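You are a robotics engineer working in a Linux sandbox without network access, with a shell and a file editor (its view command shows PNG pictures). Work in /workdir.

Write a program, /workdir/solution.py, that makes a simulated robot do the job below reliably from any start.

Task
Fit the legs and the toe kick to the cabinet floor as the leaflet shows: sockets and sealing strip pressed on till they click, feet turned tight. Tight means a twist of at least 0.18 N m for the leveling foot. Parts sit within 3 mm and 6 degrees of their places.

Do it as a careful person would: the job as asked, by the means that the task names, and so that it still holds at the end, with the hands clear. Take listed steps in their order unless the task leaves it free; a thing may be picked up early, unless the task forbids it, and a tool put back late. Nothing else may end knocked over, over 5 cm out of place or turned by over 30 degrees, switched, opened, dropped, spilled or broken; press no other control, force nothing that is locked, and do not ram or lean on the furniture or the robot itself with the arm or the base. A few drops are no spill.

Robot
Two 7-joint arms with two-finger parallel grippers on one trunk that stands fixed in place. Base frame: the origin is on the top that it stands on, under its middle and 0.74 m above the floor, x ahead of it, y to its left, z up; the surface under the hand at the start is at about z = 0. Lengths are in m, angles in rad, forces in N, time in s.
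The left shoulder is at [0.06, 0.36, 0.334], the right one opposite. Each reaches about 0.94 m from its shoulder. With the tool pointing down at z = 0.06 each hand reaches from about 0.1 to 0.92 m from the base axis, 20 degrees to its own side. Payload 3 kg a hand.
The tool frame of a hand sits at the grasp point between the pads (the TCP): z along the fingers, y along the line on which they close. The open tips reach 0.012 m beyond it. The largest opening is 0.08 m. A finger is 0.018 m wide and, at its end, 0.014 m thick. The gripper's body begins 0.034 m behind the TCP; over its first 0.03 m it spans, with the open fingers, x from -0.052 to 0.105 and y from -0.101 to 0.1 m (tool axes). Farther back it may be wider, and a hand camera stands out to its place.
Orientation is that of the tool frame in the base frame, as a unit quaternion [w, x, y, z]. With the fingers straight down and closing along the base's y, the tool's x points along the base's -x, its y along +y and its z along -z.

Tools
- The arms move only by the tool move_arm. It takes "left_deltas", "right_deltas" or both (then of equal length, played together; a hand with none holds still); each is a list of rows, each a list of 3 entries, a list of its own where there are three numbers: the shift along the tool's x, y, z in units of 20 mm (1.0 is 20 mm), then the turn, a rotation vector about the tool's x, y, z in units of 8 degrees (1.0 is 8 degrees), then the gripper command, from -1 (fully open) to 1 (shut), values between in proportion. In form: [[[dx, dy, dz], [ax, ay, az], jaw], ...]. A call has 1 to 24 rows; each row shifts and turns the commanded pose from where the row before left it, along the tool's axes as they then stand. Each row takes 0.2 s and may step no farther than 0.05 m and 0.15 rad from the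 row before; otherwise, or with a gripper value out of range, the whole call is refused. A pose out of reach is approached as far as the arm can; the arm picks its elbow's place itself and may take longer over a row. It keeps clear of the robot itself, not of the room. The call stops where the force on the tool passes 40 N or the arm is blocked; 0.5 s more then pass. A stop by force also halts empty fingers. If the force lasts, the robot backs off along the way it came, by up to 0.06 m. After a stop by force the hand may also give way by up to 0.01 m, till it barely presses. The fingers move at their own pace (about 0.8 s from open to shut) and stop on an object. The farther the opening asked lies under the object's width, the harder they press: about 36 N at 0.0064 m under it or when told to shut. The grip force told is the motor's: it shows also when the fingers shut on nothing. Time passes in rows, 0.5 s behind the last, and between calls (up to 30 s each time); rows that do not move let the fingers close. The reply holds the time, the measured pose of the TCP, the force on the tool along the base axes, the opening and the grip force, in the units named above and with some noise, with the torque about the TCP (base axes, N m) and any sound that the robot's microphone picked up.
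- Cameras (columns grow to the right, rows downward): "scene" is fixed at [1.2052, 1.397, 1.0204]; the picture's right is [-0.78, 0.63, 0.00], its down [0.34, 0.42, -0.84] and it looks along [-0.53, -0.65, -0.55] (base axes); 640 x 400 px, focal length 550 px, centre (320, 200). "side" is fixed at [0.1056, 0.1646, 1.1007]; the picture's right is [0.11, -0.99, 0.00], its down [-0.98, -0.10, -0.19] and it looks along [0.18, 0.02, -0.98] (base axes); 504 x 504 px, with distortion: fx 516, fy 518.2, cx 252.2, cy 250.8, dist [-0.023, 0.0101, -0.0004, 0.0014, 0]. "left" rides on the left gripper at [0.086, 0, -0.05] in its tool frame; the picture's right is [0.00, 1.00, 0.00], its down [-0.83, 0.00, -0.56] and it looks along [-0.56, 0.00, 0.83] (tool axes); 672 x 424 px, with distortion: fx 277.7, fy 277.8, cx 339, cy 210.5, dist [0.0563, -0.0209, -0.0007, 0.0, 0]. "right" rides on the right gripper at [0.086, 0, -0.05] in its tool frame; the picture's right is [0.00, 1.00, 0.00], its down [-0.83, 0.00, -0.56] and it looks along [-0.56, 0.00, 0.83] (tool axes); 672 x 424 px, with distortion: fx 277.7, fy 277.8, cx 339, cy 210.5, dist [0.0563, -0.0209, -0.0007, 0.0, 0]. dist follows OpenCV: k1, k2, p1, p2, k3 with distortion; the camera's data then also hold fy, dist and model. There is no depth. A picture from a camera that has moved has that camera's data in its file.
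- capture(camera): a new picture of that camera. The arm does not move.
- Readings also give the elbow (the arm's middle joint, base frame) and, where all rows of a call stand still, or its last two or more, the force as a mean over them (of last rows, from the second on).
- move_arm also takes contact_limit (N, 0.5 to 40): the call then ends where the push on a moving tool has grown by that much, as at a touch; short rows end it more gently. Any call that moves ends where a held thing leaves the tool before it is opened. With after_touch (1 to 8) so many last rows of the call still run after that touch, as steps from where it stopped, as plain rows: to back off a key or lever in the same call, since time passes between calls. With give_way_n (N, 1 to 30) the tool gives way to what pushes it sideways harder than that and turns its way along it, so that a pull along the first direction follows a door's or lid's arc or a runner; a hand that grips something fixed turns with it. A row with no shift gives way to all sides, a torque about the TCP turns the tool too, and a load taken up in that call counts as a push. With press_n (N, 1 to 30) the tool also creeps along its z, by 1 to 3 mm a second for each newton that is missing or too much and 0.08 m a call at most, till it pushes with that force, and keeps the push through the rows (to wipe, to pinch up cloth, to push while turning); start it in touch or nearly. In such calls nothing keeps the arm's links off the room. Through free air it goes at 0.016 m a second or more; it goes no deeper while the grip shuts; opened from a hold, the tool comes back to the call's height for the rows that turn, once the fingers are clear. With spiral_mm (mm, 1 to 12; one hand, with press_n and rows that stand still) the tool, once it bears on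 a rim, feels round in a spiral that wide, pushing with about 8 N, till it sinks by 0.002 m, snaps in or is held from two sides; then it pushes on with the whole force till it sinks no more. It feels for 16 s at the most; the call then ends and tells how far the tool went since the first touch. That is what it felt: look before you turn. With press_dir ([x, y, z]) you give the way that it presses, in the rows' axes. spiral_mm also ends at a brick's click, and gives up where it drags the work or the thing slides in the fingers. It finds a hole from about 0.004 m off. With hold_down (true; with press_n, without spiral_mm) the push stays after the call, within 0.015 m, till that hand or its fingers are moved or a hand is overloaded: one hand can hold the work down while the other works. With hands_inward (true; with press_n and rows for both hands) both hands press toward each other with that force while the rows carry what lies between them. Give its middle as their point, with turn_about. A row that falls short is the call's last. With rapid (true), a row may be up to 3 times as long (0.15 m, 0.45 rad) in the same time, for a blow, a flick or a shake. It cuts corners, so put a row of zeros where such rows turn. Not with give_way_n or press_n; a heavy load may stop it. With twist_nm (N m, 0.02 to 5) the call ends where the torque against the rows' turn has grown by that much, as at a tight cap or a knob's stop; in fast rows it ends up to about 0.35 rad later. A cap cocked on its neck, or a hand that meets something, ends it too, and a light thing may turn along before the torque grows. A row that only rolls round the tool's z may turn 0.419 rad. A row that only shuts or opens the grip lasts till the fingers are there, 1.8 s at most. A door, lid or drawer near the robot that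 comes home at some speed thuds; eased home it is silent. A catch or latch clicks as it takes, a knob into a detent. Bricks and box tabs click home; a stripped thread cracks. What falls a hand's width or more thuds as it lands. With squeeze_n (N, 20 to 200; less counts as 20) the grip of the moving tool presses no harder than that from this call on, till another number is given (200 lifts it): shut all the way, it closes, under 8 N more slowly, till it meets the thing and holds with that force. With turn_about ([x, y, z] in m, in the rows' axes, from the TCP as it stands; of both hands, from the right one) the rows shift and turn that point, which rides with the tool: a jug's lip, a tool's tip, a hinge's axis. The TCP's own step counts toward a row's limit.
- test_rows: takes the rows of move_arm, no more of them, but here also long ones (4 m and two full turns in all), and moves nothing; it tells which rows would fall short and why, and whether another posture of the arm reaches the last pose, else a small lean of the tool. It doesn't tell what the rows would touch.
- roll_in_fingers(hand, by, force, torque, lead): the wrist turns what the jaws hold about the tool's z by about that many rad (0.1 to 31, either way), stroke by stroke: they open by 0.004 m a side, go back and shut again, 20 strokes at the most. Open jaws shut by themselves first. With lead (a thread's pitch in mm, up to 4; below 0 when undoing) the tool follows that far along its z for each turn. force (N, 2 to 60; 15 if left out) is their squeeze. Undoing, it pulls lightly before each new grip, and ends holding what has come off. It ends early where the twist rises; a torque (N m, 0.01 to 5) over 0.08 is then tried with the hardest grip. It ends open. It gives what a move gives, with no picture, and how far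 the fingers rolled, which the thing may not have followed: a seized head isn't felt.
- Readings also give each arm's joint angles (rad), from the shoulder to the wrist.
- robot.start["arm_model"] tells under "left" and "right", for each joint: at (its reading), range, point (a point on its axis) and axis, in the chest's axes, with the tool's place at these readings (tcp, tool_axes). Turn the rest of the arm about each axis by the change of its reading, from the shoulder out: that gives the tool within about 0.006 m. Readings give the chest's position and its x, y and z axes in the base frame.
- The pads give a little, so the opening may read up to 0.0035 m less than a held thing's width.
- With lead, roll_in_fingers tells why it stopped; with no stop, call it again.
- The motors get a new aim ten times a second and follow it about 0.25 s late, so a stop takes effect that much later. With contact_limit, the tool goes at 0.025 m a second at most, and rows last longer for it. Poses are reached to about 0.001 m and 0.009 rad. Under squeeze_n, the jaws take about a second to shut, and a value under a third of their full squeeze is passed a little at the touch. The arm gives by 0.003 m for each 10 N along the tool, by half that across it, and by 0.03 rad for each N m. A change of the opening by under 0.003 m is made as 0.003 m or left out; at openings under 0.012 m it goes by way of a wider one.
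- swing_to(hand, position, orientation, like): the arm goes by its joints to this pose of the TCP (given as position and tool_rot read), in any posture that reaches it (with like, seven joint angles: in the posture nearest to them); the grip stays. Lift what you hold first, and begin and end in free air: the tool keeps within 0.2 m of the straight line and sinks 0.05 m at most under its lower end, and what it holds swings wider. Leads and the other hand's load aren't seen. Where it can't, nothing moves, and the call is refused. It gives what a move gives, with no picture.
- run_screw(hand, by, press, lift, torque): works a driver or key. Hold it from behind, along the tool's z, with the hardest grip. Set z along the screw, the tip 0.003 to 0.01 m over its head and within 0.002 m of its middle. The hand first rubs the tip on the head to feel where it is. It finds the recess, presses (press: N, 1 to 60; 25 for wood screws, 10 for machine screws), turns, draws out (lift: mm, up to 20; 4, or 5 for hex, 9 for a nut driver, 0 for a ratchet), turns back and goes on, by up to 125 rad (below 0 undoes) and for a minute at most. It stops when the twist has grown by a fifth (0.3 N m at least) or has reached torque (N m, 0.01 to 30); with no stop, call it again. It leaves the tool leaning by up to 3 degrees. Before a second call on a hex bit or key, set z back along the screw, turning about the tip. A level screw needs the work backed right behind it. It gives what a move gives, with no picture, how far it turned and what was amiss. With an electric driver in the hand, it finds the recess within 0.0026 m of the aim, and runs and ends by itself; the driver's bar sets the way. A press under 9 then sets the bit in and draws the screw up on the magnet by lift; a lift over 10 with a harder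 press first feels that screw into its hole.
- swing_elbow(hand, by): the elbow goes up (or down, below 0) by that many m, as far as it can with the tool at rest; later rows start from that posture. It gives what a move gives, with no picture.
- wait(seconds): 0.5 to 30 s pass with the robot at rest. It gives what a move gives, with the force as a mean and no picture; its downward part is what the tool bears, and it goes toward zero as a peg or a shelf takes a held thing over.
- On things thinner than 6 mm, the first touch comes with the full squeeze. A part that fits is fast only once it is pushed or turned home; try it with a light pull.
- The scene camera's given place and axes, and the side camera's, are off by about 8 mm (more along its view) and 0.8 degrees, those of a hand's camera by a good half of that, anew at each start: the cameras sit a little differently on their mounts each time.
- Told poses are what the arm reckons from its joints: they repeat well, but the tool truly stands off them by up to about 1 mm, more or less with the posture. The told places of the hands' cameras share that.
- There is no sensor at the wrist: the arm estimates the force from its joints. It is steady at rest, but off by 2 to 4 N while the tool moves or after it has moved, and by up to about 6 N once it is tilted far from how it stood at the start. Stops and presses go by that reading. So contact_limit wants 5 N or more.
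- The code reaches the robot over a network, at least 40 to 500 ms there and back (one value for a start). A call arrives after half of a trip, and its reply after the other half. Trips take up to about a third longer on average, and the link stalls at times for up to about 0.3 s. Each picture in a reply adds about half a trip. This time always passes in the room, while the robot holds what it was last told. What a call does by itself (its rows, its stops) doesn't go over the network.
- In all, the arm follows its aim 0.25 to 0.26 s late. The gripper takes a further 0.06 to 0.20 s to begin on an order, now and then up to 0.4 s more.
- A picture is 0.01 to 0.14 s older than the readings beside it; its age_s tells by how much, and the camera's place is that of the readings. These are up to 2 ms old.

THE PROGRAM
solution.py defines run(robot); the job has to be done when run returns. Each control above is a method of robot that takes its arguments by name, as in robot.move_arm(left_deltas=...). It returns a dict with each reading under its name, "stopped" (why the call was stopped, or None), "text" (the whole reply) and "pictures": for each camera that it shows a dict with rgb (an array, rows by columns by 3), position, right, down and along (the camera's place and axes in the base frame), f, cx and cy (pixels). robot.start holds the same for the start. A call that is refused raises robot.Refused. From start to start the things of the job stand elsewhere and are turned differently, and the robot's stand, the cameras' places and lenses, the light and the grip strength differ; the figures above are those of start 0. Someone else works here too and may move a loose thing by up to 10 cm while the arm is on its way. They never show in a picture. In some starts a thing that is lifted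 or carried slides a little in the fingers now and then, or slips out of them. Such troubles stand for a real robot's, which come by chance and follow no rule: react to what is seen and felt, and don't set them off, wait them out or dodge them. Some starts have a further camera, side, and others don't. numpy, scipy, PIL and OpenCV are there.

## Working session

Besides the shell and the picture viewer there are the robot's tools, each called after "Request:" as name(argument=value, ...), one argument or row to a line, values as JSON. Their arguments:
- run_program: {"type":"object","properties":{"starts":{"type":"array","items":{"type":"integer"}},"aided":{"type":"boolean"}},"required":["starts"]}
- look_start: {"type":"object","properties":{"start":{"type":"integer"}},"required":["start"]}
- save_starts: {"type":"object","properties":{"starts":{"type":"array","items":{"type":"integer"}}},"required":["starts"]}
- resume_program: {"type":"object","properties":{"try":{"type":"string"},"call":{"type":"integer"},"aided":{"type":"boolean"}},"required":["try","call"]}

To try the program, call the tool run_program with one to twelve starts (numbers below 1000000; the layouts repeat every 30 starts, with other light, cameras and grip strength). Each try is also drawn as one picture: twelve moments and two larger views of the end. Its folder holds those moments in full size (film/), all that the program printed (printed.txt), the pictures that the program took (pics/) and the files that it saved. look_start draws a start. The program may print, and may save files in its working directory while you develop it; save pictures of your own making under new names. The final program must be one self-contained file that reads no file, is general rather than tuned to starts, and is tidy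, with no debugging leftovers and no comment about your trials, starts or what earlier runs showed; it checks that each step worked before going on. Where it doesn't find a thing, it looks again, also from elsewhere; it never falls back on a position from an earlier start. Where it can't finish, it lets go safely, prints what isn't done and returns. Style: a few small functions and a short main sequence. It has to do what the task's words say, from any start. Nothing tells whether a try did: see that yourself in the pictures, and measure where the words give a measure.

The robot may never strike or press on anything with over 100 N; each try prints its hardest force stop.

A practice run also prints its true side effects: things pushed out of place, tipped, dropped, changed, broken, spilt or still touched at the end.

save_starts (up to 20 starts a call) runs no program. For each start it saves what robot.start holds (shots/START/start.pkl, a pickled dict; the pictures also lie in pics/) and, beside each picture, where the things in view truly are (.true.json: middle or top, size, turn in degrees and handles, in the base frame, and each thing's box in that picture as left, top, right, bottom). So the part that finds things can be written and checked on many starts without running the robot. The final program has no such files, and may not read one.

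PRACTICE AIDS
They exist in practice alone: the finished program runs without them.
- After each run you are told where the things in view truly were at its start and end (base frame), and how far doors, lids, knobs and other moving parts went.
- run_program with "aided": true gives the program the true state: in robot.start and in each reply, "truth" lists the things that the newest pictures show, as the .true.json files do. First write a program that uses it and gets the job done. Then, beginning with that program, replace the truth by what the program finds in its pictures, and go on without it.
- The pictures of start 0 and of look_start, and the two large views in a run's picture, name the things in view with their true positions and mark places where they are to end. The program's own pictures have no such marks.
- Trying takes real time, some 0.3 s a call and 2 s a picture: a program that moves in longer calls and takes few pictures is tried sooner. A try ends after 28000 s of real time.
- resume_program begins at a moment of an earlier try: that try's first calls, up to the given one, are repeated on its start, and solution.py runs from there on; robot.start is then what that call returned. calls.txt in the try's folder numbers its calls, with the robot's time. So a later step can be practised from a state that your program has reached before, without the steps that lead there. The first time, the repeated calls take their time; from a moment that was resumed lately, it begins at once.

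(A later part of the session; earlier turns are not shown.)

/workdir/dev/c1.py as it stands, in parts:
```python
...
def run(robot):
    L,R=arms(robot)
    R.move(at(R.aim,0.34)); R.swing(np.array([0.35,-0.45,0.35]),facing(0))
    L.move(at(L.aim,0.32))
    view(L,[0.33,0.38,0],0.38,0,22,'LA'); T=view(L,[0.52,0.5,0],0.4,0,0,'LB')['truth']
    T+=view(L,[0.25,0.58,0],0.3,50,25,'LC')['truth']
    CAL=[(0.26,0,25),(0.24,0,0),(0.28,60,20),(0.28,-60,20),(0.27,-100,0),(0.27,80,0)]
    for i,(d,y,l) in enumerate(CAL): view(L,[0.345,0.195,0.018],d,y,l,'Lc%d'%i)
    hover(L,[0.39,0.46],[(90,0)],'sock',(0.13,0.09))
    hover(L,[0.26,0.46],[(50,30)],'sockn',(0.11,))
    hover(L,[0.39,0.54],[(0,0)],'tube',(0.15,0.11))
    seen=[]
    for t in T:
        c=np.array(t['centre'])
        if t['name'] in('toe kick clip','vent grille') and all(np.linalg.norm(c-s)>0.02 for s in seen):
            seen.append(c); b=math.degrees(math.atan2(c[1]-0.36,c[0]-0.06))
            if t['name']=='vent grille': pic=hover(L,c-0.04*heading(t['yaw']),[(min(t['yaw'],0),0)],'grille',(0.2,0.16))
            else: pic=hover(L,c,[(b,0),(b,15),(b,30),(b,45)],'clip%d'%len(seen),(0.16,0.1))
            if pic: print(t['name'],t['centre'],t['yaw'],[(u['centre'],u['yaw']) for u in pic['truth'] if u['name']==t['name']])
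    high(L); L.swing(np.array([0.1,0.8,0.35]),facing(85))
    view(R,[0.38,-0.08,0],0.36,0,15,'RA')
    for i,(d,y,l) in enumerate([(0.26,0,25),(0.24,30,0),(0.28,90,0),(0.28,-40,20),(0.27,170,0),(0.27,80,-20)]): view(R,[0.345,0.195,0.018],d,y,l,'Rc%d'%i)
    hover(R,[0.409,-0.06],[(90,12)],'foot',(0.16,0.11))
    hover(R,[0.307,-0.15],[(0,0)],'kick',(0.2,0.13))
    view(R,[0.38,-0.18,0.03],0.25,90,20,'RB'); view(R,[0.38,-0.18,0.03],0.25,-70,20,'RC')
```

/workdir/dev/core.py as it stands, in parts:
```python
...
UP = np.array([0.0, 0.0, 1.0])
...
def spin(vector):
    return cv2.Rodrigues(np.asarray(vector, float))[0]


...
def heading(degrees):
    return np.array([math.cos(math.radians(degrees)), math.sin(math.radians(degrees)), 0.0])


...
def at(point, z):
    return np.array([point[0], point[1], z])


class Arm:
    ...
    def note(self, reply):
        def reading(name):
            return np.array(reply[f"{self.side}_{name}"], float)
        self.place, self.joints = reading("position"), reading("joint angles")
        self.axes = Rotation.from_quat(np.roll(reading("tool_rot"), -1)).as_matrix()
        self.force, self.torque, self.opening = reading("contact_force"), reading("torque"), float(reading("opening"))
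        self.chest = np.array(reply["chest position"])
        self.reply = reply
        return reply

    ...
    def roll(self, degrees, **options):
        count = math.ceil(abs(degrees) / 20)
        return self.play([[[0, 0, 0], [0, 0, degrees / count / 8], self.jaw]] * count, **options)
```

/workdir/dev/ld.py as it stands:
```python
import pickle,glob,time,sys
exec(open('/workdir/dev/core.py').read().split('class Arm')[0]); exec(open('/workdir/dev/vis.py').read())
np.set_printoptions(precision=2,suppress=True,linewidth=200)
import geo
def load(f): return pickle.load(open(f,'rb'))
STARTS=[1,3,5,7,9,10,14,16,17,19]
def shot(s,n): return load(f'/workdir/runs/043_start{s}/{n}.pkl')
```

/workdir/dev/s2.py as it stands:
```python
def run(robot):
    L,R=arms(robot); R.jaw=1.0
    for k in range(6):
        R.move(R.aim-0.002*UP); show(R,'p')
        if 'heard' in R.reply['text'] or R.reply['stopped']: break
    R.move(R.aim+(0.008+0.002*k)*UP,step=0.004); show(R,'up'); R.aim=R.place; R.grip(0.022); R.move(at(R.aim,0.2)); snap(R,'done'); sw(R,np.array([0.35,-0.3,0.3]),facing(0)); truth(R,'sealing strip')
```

View /tmp/m.png

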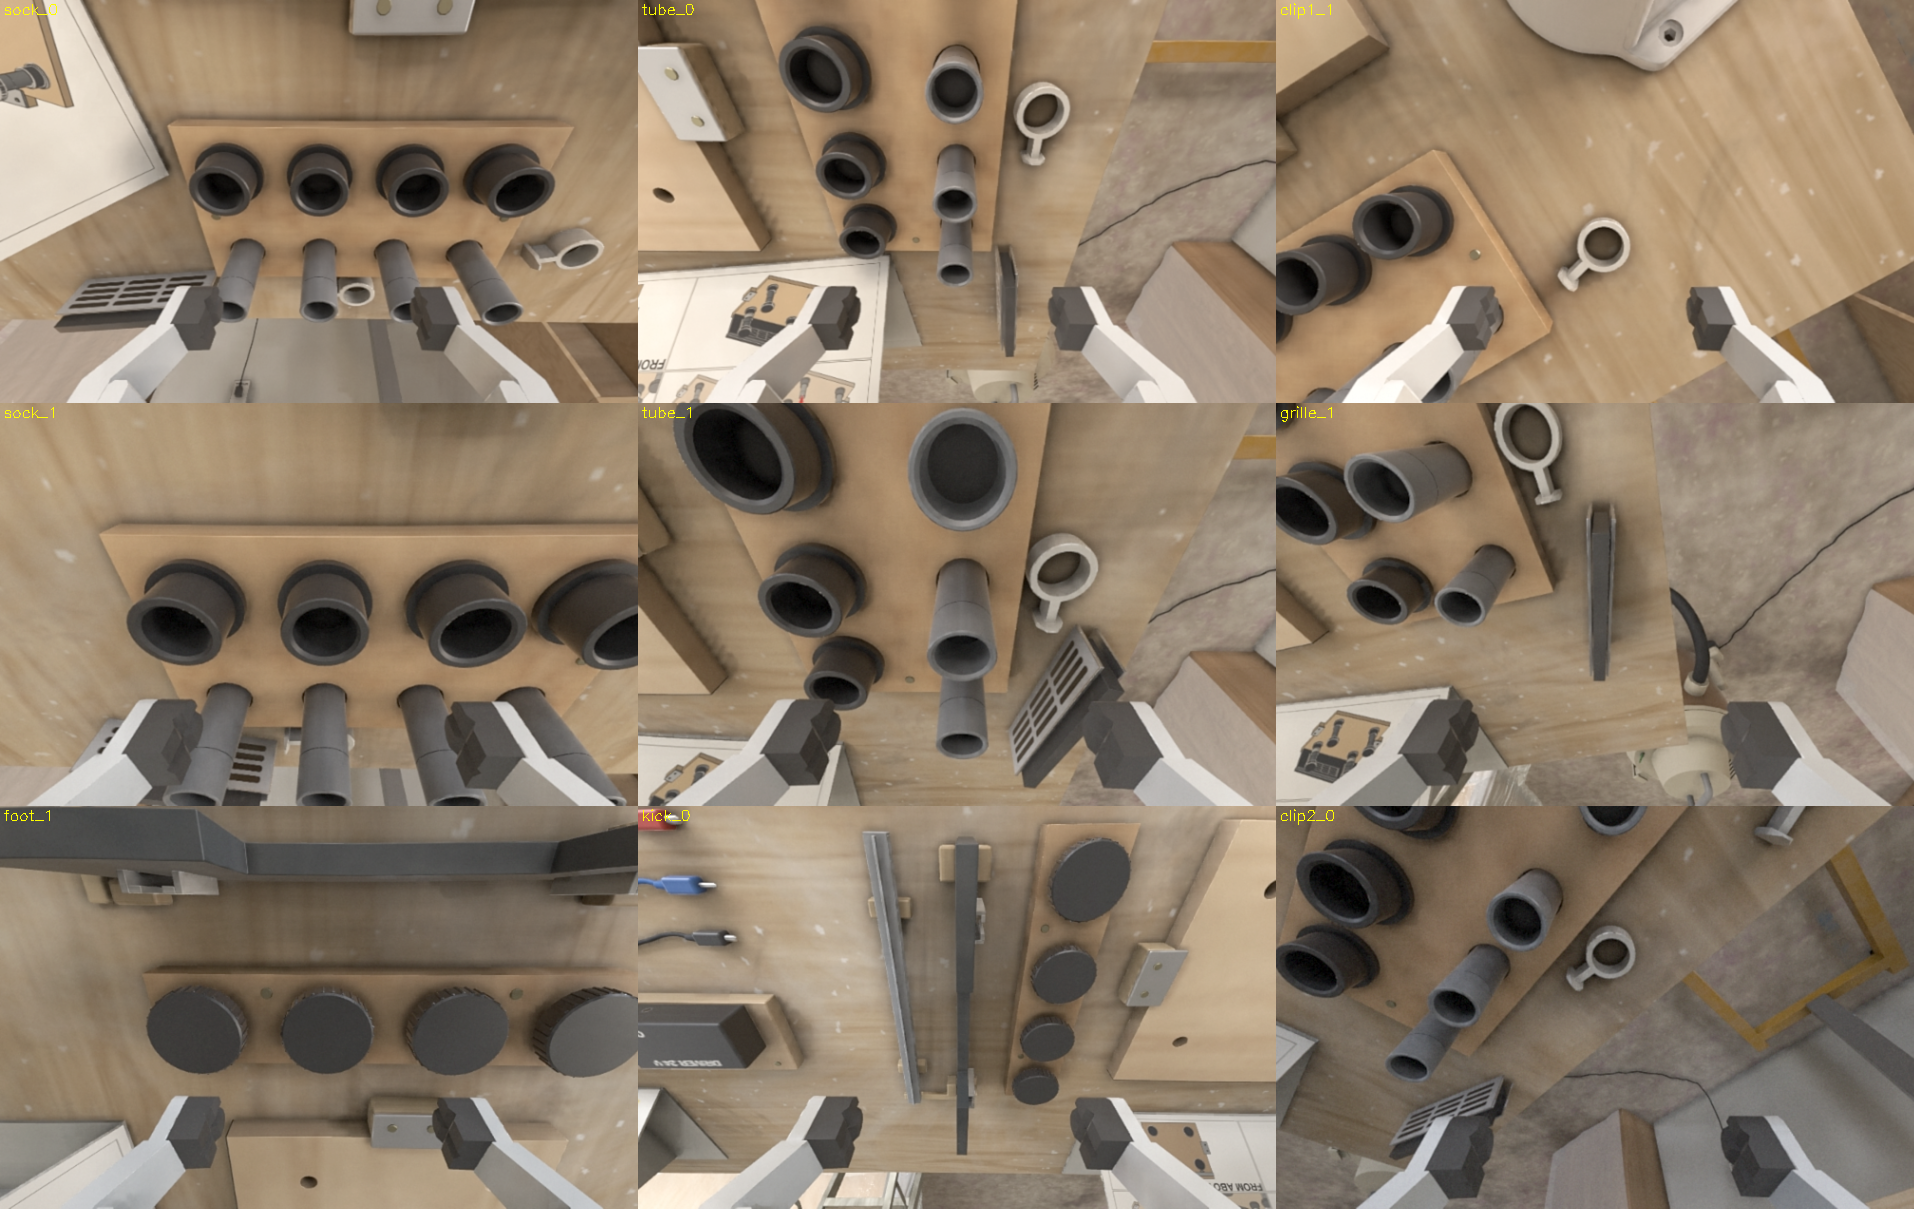

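```bash
cd /workdir/dev; cat > v3.py <<'E'
from ld import *
rows=[]
for s,n in ((3,'LA'),(17,'LA'),(19,'LA'),(5,'LA')):
    im=shot(s,n)['rgb'][40:320,340:620].astype(np.float32); im=cv2.GaussianBlur(im,(0,0),0.7); r,g,b=cv2.split(im); m=im.mean()
    L=[im[:,:,::-1]*130/m]+[np.dstack([x]*3) for x in (r*110/m,b*150/m,(r-b)*220/m+50)]
    rows.append(np.hstack(L))
cv2.imwrite('/tmp/m.png',cv2.resize(np.clip(np.vstack(rows),0,255).astype(np.uint8),None,fx=1.3,fy=1.3,interpolation=cv2.INTER_CUBIC))
E
python3 v3.py
```

```text
(no output)
```

View /tmp/m.png

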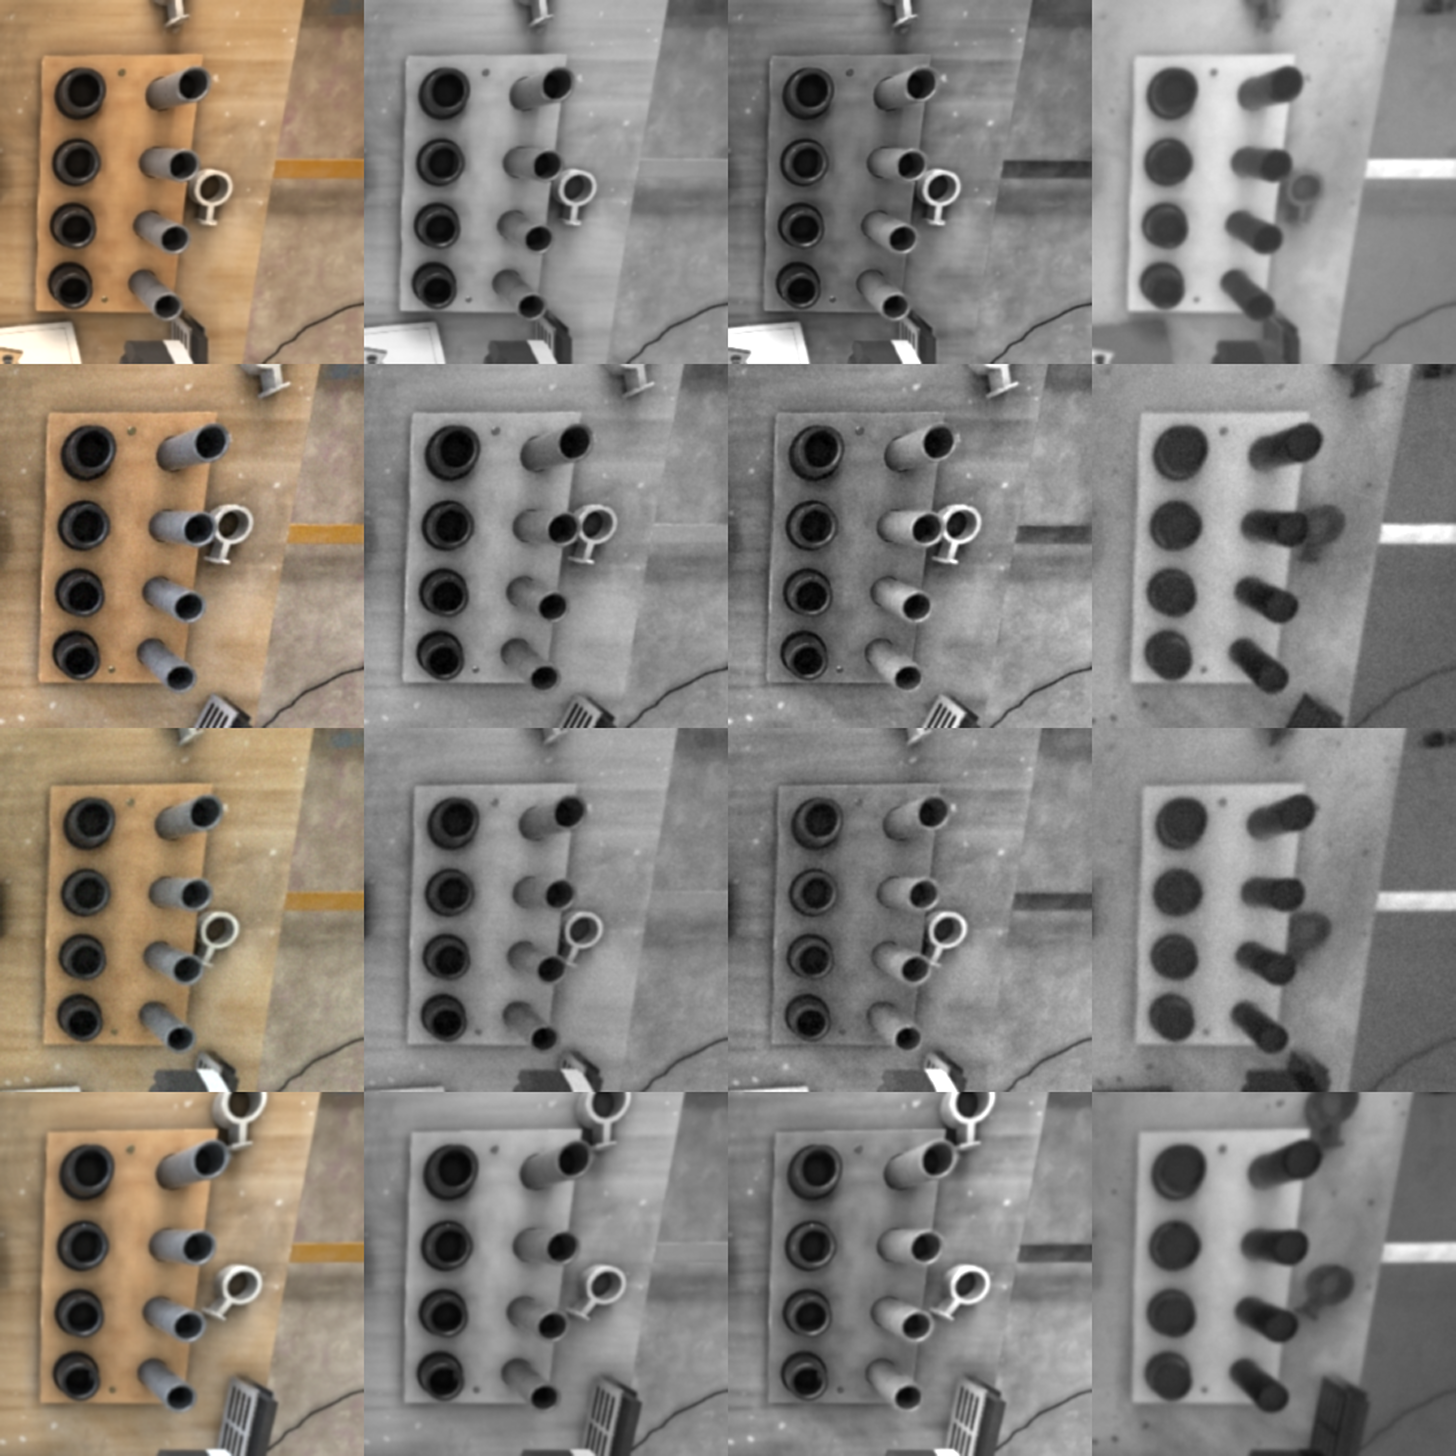

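```bash
cd /workdir/dev; cp vis.py vis_old.py; cat > vis.py <<'E'
class Pose:
    def __init__(self, place, axes=np.eye(3)):
        self.place, self.axes = np.array(place, float), axes

    def __matmul__(self, inner):
        return Pose(self(inner.place), self.axes @ inner.axes)

    def __call__(self, points):
        return self.place + np.asarray(points) @ self.axes.T

    def inverse(self):
        return Pose(-self.place @ self.axes, self.axes.T)

    def nudged(self, change):
        return self @ Pose(change[:3], spin(change[3:6]))

    @property
    def yaw(self):
        return math.degrees(math.atan2(self.axes[1, 0], self.axes[0, 0]))


def upright(place, yaw=0.0):
    return Pose(place, spin(UP * math.radians(yaw)))


class Block:
    """A box between the given bounds, in mm."""

    def __init__(self, xs, ys, zs):
        bounds = np.array([xs, ys, zs]) / 1000
        self.middle, self.half = bounds.mean(1), np.ptp(bounds, axis=1) / 2

    def distance(self, points):
        return (abs(points - self.middle) - self.half).max(-1)

    def edges(self, eye=None):
        """Rows of a point on an edge, the edge's direction and a point on its inner side."""
        rows = []
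        for axis, first, second in itertools.product(range(3), (-1, 1), (-1, 1)):
            count = min(math.ceil(self.half[axis] / 0.001), 5 + int(self.half[axis] / 0.005))
            rows += [[*np.roll([(2 * i + 1) / count - 1, first, second], axis) * self.half + self.middle, *np.eye(3)[axis], *self.middle]
                     for i in range(count)]
        return np.array(rows)


class Drum:
    """An upright cylinder, in mm."""

    def __init__(self, width, zs, x=0, y=0):
        self.middle, self.radius, self.half = np.array([x, y, np.mean(zs)]) / 1000, width / 2000, np.ptp(zs) / 2000

    def distance(self, points):
        way = points - self.middle
        return np.maximum(np.hypot(way[..., 0], way[..., 1]) - self.radius, abs(way[..., 2]) - self.half)

    def edges(self, eye):
        way = eye - self.middle
        bearing = math.degrees(math.atan2(way[1], way[0]))
        spread = math.degrees(math.acos(min(1, self.radius / np.hypot(*way[:2]))))
        rows = [(heading(angle), z, heading(angle + 90)) for angle in range(0, 360, 10) for z in {-self.half, self.half}]
        rows += [(heading(bearing + side), z, UP) for side in (-spread, spread) for z in np.arange(0.001 - self.half, self.half, 0.003)]
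        return np.array([[*self.middle + out * self.radius + UP * z, *along, *self.middle] for out, z, along in rows])


class Part:
    """A shape, the mix of red, green and blue in which it stands out, and the dark mouth on its top."""

    def __init__(self, name, solids, tint=(-1, 0, 0), mouth=None, yaws=(0,)):
        self.name, self.solids, self.tint, self.mouth, self.yaws = name, solids, np.float32(tint), mouth, yaws

    def distance(self, points):
        return np.min([solid.distance(points) for solid in self.solids], 0)

    def outline(self, eye):
        """Rows of point and direction of the edges that stand out, seen from the eye, with the part on their left."""
        rows = np.vstack([solid.edges(eye) for solid in self.solids])
        rows = rows[self.distance(rays(rows[:, :3], eye, np.r_[-STEPS, STEPS])).min(1) > -0.00005]
        if self.mouth:
            rim = self.mouth.edges(eye)
            rim[:, 6:] += (rim[:, :3] - rim[:, 6:]) * 2 * (self.tint.sum() > 0)
            rows = np.vstack([rows, rim])
        left = (np.cross(rows[:, 3:6], rows[:, 6:] - rows[:, :3]) * (eye - rows[:, :3])).sum(1, keepdims=True)
        return np.c_[rows[:, :3], rows[:, 3:6] * np.sign(left)]


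STEPS = np.geomspace(0.0005, 0.12, 36)


def rays(points, eye, steps):
    ways = eye - points
    return points[:, None] + steps[:, None] * (ways / np.linalg.norm(ways, axis=1, keepdims=True))[:, None]


class Picture:
    def __init__(self, shot, mount, blockers):
        axes = Rotation.from_matrix(np.array([shot["right"], shot["down"], shot["along"]]).T).as_matrix()
        self.told, self.blockers = Pose(shot["position"], axes), blockers
        self.eye = self.told.nudged(mount)
        self.lens = np.array([shot["f"], shot.get("fy", shot["f"])]), np.array([shot["cx"], shot["cy"]]), shot.get("dist", np.zeros(5))
        self.rgb = cv2.GaussianBlur(shot["rgb"].astype(np.float32), (0, 0), 0.7)

    def pixels(self, points):
        focal, centre, (k1, k2, p1, p2, _) = self.lens
        seen = self.eye.inverse()(points)
        x, y = np.clip(seen[..., :2] / np.maximum(seen[..., 2:], 1e-3), -1.5, 1.5).T
        square = x * x + y * y
        bend = 1 + k1 * square + k2 * square ** 2 + 2 * p1 * y + 2 * p2 * x
        return np.array([x * bend + p2 * square, y * bend + p1 * square]).T * focal + centre

    def colours(self, pixels):
        return cv2.remap(self.rgb, pixels.astype(np.float32), None, cv2.INTER_CUBIC, borderMode=cv2.BORDER_REPLICATE).clip(0)

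    def outline(self, part, pose):
        """The part's outline as far as it is in the picture and not hidden."""
        edges = part.outline(pose.inverse()(self.eye.place))
        points = pose(edges[:, :3])
        shown = (abs(self.pixels(points) / self.rgb.shape[1::-1] - 0.5) < 0.49).all(1)
        for other, where in self.blockers:
            shown &= other.distance(where.inverse()(rays(points, self.eye.place, np.arange(0, 0.3, 0.003)))).min(1) > 0.001
        return edges[shown]

    def crossings(self, part, edges, pose, reach):
        """Where the picture's edges cross the part's, the normals there and how distinct they are (0 to 1)."""
        pixels = self.pixels(pose(edges[:, :3]))
        along = self.pixels(pose(edges[:, :3] + 1e-4 * edges[:, 3:])) - pixels
        inward = along[:, ::-1] * [1, -1] / (np.linalg.norm(along, axis=1, keepdims=True) + 1e-12)
        steps = np.arange(-reach - 1, reach + 1.1, 0.5)
        colours = self.colours(pixels[:, None] + steps[:, None] * inward[:, None])
        rise = (colours[:, 2:] - colours[:, :-2]) @ part.tint / (colours.mean((1, 2))[:, None] + 20)
        before, peak, after = rise[:, :-2], rise[:, 1:-1], rise[:, 2:]
        merit = np.where((peak >= before) & (peak >= after), peak, 0) * np.exp(-0.5 * (steps[2:-2] / reach) ** 2)
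        best = np.arange(len(edges)), merit.argmax(1)
        offset = steps[2:-2][best[1]] + 0.25 * (before - after)[best] / np.minimum((before + after - 2 * peak)[best], -1e-6)
        return pixels + np.clip(offset, -reach, reach)[:, None] * inward, inward, np.clip(merit[best] / 0.06, 0, 1)

    def search(self, part, middle, reach, grain=0.002):
        """Likely poses of an upright part within reach of a point, the likeliest first."""
        edges = part.outline(UP * 1000 + 0.0001)
        edges = edges[(abs(edges[:, 5]) < 0.5) & (part.distance(edges[:, :3] + UP * 0.001) > 0.0005)]
        rim = math.ceil(np.linalg.norm(edges[:, :2], axis=1).max() / grain) + 1
        half = math.ceil(reach / grain)
        ticks = np.arange(-half - rim, half + rim + 1) * grain
        ground = np.dstack(np.meshgrid(ticks, ticks, [0.0], indexing="ij")) + middle
        slopes = {}
        for z in set(edges[:, 2]):
            view = cv2.GaussianBlur(self.colours(self.pixels(ground + UP * z)), (0, 0), 0.6)
            slope = np.dstack([cv2.Sobel(view @ part.tint, -1, *way) / 8 / (view.mean(2) + 20) for way in ((0, 1), (1, 0))])
            slopes[z] = slope / np.hypot(np.linalg.norm(slope, axis=2, keepdims=True), 0.05)
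        scores = np.zeros((len(part.yaws), 2 * half + 1, 2 * half + 1), np.float32)
        for score, yaw in zip(scores, part.yaws):
            turn = upright(np.zeros(3), yaw)
            for point, inward, z in zip(turn(edges[:, :3]), np.float32(turn(np.cross(UP, edges[:, 3:]))), edges[:, 2]):
                i, j = np.round(point[:2] / grain).astype(int) + rim
                score += slopes[z][i:i + 2 * half + 1, j:j + 2 * half + 1] @ inward[:2] / len(edges)
        best = scores.max(0)
        peaks = sorted(np.argwhere(best == cv2.dilate(best, np.ones((9, 9)))), key=lambda peak: -best[tuple(peak)])
        return [(upright(ground[i + rim, j + rim], part.yaws[scores[:, i, j].argmax()]), best[i, j]) for i, j in peaks[:12]]


def settle(part, views, start, reaches=(4, 2.5, 1.5)):
    """Changes the numbers till the part's outline fits all views(numbers), pairs of picture and pose.

    Gives them with the share of the outline that is seen in its place."""
    numbers = np.array(start, float)
    for reach in reaches:
        outlines = [picture.outline(part, pose) for picture, pose in views(numbers)]
        if min(map(len, outlines)) < 10:
            return numbers, 0.0
        found = [picture.crossings(part, edges, pose, reach) for (picture, pose), edges in zip(views(numbers), outlines)]
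        pixels, inward, weight = map(np.concatenate, zip(*found))

        def misses(numbers):
            drawn = np.vstack([picture.pixels(pose(edges[:, :3])) for (picture, pose), edges in zip(views(numbers), outlines)])
            return ((drawn - pixels) * inward).sum(1)
        for _ in range(3):
            miss = misses(numbers)
            rates = np.array([misses(numbers + step) - miss for step in np.eye(len(numbers)) * 1e-6]).T / 1e-6
            trust = weight / (1 + (4 * miss / reach) ** 2)
            numbers -= np.linalg.solve(rates.T * trust @ rates + 10 * np.eye(len(numbers)), rates.T * trust @ miss)
    return numbers, np.mean(weight * (abs(misses(numbers)) < 0.7 * reach))


def fit(part, pictures, pose, free=(0, 1, 5), **options):
    """The pose that fits the pictures best, changed along and about its free axes, and how well it does."""
    ways = np.eye(6)[list(free)]
    change, share = settle(part, lambda change: [(picture, pose.nudged(change @ ways)) for picture in pictures], np.zeros(len(free)), **options)
    return pose.nudged(change @ ways), share


def hand(opening):
    gap = opening * 500
    return Part("hand", [Block((-20, 20), (-102, 102), (-110, -34)), Block((-52, 105), (-16, 16), (-82, -46)),
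                         *(Block((-9, 9), np.multiply(side, (gap, gap + 14)), (-12, 12)) for side in (-1, 1)),
                         *(Block((-11, 11), np.multiply(side, (gap + 3, gap + 26)), (-34, -8)) for side in (-1, 1))])


LEGS = np.array([[80, -100, 0], [-80, -100, 0], [80, 100, 0], [-80, 100, 0]])
HOLES = Part("cabinet floor", [Drum(15, (0, 0), x, y) for x, y, _ in LEGS], yaws=range(-90, 90, 2))
SOCKET = Part("socket", [Drum(14, (-12, 0)), Drum(48, (0, 4)), Drum(39, (4, 27))], mouth=Drum(30, (27, 27)))
TUBE = Part("tube", [Drum(28, (0, 75))], (-1, 0, 0.5), Drum(23, (75, 75)))
CLIP = Part("clip", [Drum(37, (0, 16)), Block((18, 34), (-2.5, 2.5), (0, 16)), Block((34, 37), (-8, 8), (0, 18))],
            (0, 0, 1), Drum(29, (16, 16)), range(0, 360, 10))
FOOT = Part("foot", [Drum(20, (0, 25)), Drum(54, (25, 37))])
KICK = Part("toe kick", [Block((-152.5, 152.5), (-6, 6), (0, 47)), Block((-152.5, -65), (-6, 6), (47, 92)), Block((65, 152.5), (-6, 6), (47, 92))],
            yaws=np.arange(-90, 90, 1.5))
GRILLE = Part("grille", [Block((-64.5, 64.5), (-6.5, 6.5), (6, 51)), Block((-70, 70), (-8.5, -6.5), (0, 41)), Block((-70, 70), (6.5, 8.5), (0, 41))],
              yaws=range(-90, 90, 3))
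STRIP = Part("sealing strip", [Block((-155, 155), (-8.5, 8.5), (0, 11))], (-1, 0, 0.5), yaws=np.arange(-90, 90, 1.5))
E
cat > ld.py <<'E'
import pickle,glob,time,sys,itertools
exec(open('/workdir/dev/core.py').read().split('class Arm')[0]); exec(open('/workdir/dev/vis.py').read())
np.set_printoptions(precision=2,suppress=True,linewidth=200)
def load(f): return pickle.load(open(f,'rb'))
STARTS=[1,3,5,7,9,10,14,16,17,19]
def shot(s,n): return load(f'/workdir/runs/043_start{s}/{n}.pkl')
CAL=load('/workdir/dev/cal.pkl')
def pic(s,n):
    h=shot(s,n); a='R' if n[0] in 'Rfk' else 'L'
    p=Picture(h,CAL[s,a],[(hand(h['o']),Pose(h['tp'],h['tR']))]); p.truth=h['truth']; p.raw=h['rgb']; return p
def draw(p,items,sc=3,margin=25,gam=0.75):
    im=cv2.resize((255*(p.raw/255.)**gam).astype(np.uint8)[:,:,::-1],None,fx=sc,fy=sc,interpolation=cv2.INTER_CUBIC); A=[]
    for part,pose in items:
        e=p.outline(part,pose)
        if not len(e): continue
        px=p.pixels(pose(e[:,:3])); A.append(px)
        for q in px: cv2.circle(im,tuple(np.round(((q+0.5)*sc-0.5)*16).astype(int).tolist()),14,(0,0,255),-1,cv2.LINE_AA,4)
    if not A: return im
    A=np.vstack(A); lo=np.maximum((A.min(0)-margin)*sc,0).astype(int); hi=((A.max(0)+margin)*sc).astype(int)
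    return im[lo[1]:hi[1],lo[0]:hi[0]]
def sheet(ims,W=1700,out='/tmp/m.png'):
    x=y=h=0; put=[]
    for im in ims:
        im=im[:,:W]
        if x+im.shape[1]>W: x=0; y+=h; h=0
        put.append((x,y,im)); x+=im.shape[1]+4; h=max(h,im.shape[0]+4)
    M=np.zeros((y+h,W,3),np.uint8)
    for x,y,im in put: M[y:y+im.shape[0],x:x+im.shape[1]]=im
    cv2.imwrite(out,M)
NAME={'socket':'leg socket','tube':'leg tube','clip':'toe kick clip','foot':'leveling foot','toe kick':'toe kick','grille':'vent grille','sealing strip':'sealing strip'}
Z={'socket':0.015,'tube':0,'clip':0,'foot':0.003,'toe kick':0,'grille':0,'sealing strip':0.012}
def true(part,T):
    o=[]
    for t in T:
        if t['name']!=NAME[part.name]: continue
        c=at(t['centre'],Z[part.name]); y=t['yaw']
        if part is CLIP: y+=90; c=c-0.0095*heading(y)
        if part is KICK: c=c-[0,0.004,0]
        o.append(upright(c,y))
    return o
E
cat > v4.py <<'E'
from ld import *
ims=[]
for s,n,part,near in ((10,'sock_1',SOCKET,(0.39,0.46)),(10,'tube_1',TUBE,(0.39,0.54)),(10,'tube_1',CLIP,(0.39,0.6)),(3,'clip1_1',CLIP,(0.18,0.55)),(17,'foot_1',FOOT,(0.409,-0.06)),(10,'tube_1',GRILLE,(0.5,0.6)),(10,'grille_1',GRILLE,(0.5,0.6)),(14,'RB',KICK,(0.38,0)),(14,'RB',STRIP,(0.38,0))):
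    p=pic(s,n); T=min(true(part,p.truth),key=lambda q:np.linalg.norm(q.place[:2]-near)); t=time.time()
    q,sh=fit(part,[p],T); print(part.name,(q.place-T.place)*1000,q.yaw-T.yaw,sh,time.time()-t)
    ims.append(draw(p,[(part,q)],3 if part in(KICK,STRIP,GRILLE) else 4,12))
sheet(ims)
E
python3 v4.py
```

```text
socket [0. 0. 0.] 0.0 0.0 0.014461994171142578
tube [0. 0. 0.] 0.0 0.0 0.009264469146728516
clip [0. 0. 0.] 0.0 0.0 0.011717081069946289
clip [0. 0. 0.] 0.0 0.0 0.011979103088378906
foot [0. 0. 0.] 0.0 0.0 0.005427122116088867
grille [2.87 4.74 0.  ] -1.3178827418984227 0.5786075532495393 0.054718017578125
grille [0. 0. 0.] 0.0 0.0 0.017623424530029297
toe kick [ 0.44 -1.07  0.  ] 359.8556332920913 0.6773434659397161 0.07031130790710449Traceback (most recent call last):
  File "/workdir/dev/v4.py", line 4, in <module>
    p=pic(s,n); T=min(true(part,p.truth),key=lambda q:np.linalg.norm(q.place[:2]-near)); t=time.time()
                  ~~~^^^^^^^^^^^^^^^^^^^^^^^^^^^^^^^^^^^^^^^^^^^^^^^^^^^^^^^^^^^^^^^^^^
ValueError: min() iterable argument is empty
```

View /tmp/m.png

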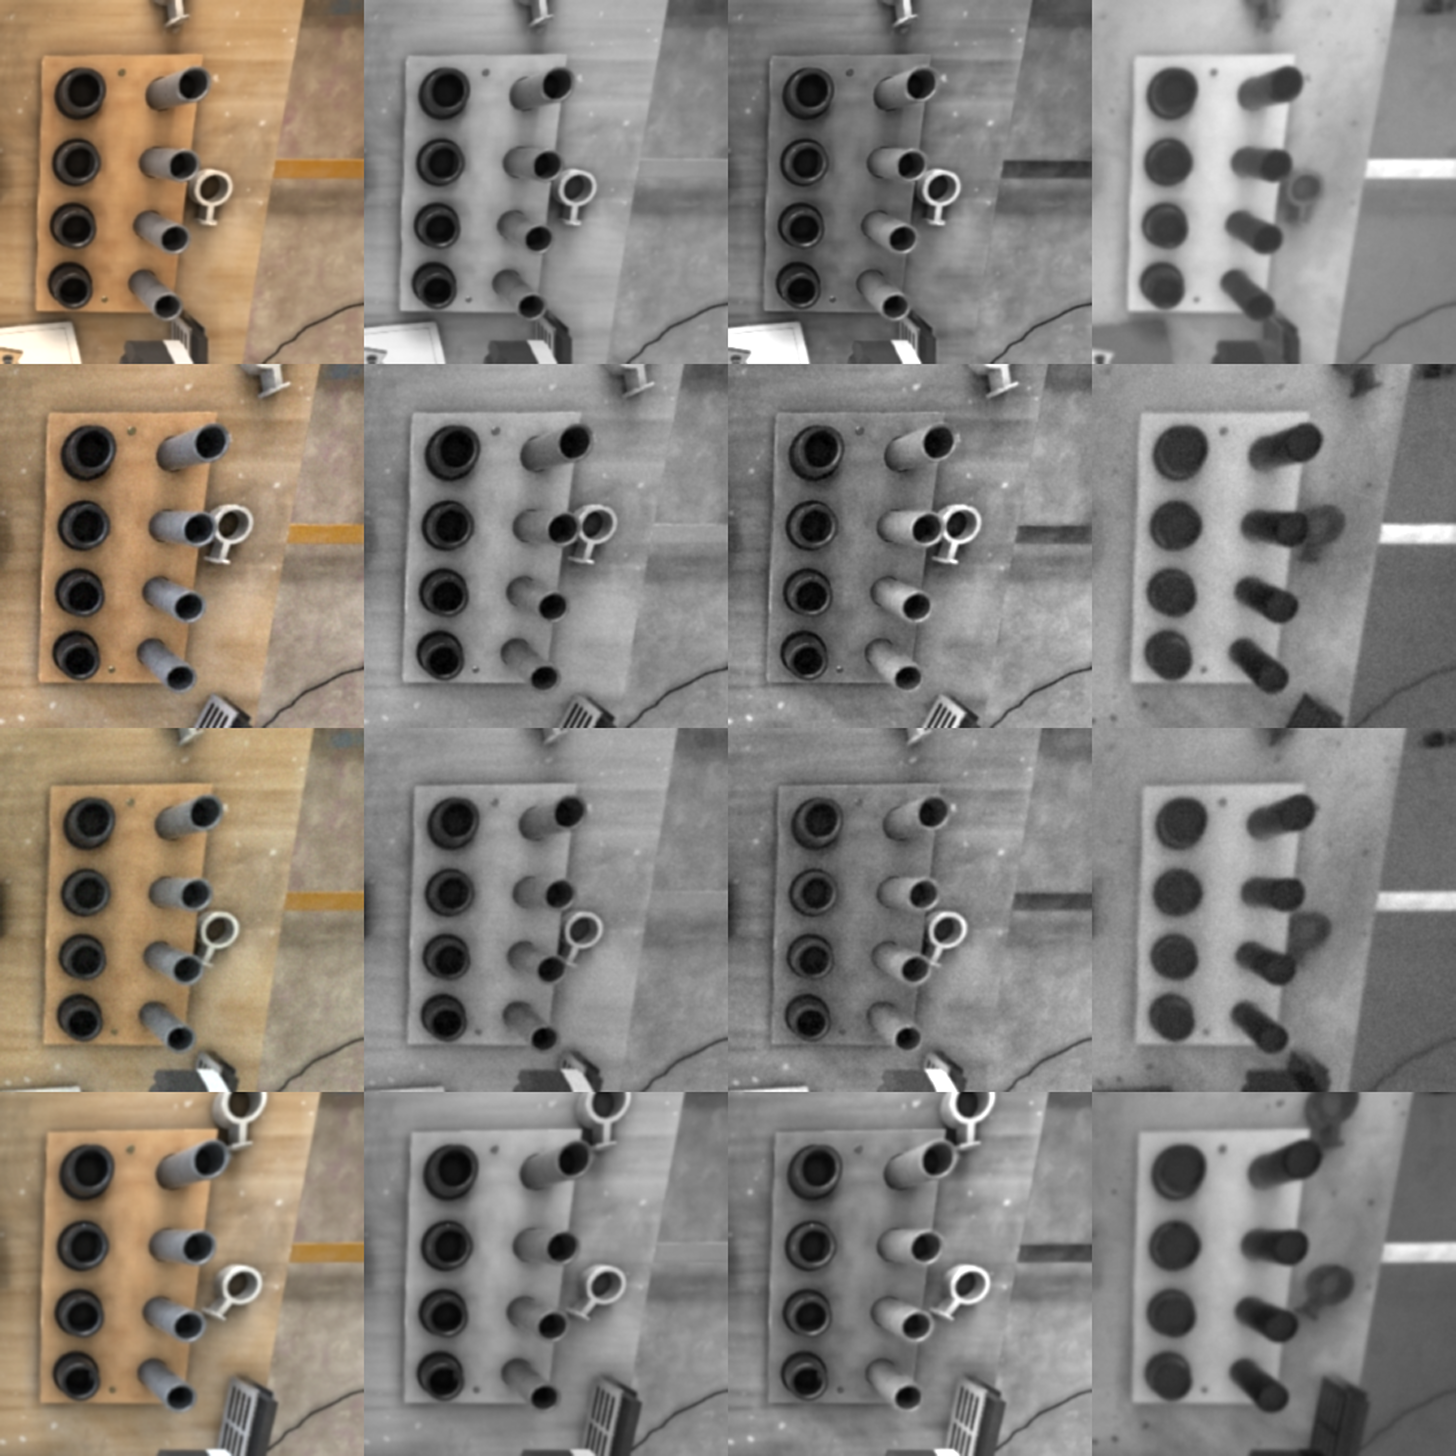

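```bash
cd /workdir/dev; python3 - <<'E'
s=open('vis.py').read()
a=s.index('def hand('); b=s.index('LEGS = ')
s=s[:a]+'''def fingers(opening):
    gap = opening * 500
    return [Block((-half, half), np.multiply(side, (gap + inner, gap + outer)), zs)
            for side in (-1, 1) for half, inner, outer, zs in ((9, 0, 14, (-12, 12)), (11, 3, 26, (-34, -8)))]


'''+s[b:]
open('vis.py','w').write(s)
s=open('ld.py').read().replace("hand(h['o'])","Part('f',fingers(h['o']))").replace("    o=[]\n","    o=[]\n    if part is STRIP: return [upright([0.38,-0.215,0.012])]\n")
open('ld.py','w').write(s)
E
python3 v4.py
```

```text
socket [ 0.48 -1.74  0.  ] 11.214279866085183 0.5296991450101787 0.02536749839782715
tube [-0.23 -0.44  0.  ] 25.992101254246784 0.3660805283502864 0.018851518630981445
clip [ 0.6  -0.92  0.  ] 0.2907058404812424 0.8621805581761273 0.03160285949707031
clip [-0.49  0.74  0.  ] -0.2921569978552192 0.896551724137931 0.02862071990966797
foot [ 0.01 -2.34  0.  ] 46.403912561733726 0.5599369701050221 0.014153003692626953
grille [-1.03 -1.54  0.  ] 1.9375273983399985 0.39861199507258543 0.04029679298400879
grille [-0.4   0.79  0.  ] -1.5033293353414017 0.5897144921715409 0.03969883918762207
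toe kick [ 0.58 -1.33  0.  ] 359.86280090895536 0.8993201691769719 0.05727744102478027
sealing strip [ 0.13 -0.1   0.  ] -0.08072697569617089 0.5409762972170014 0.025589942932128906
```

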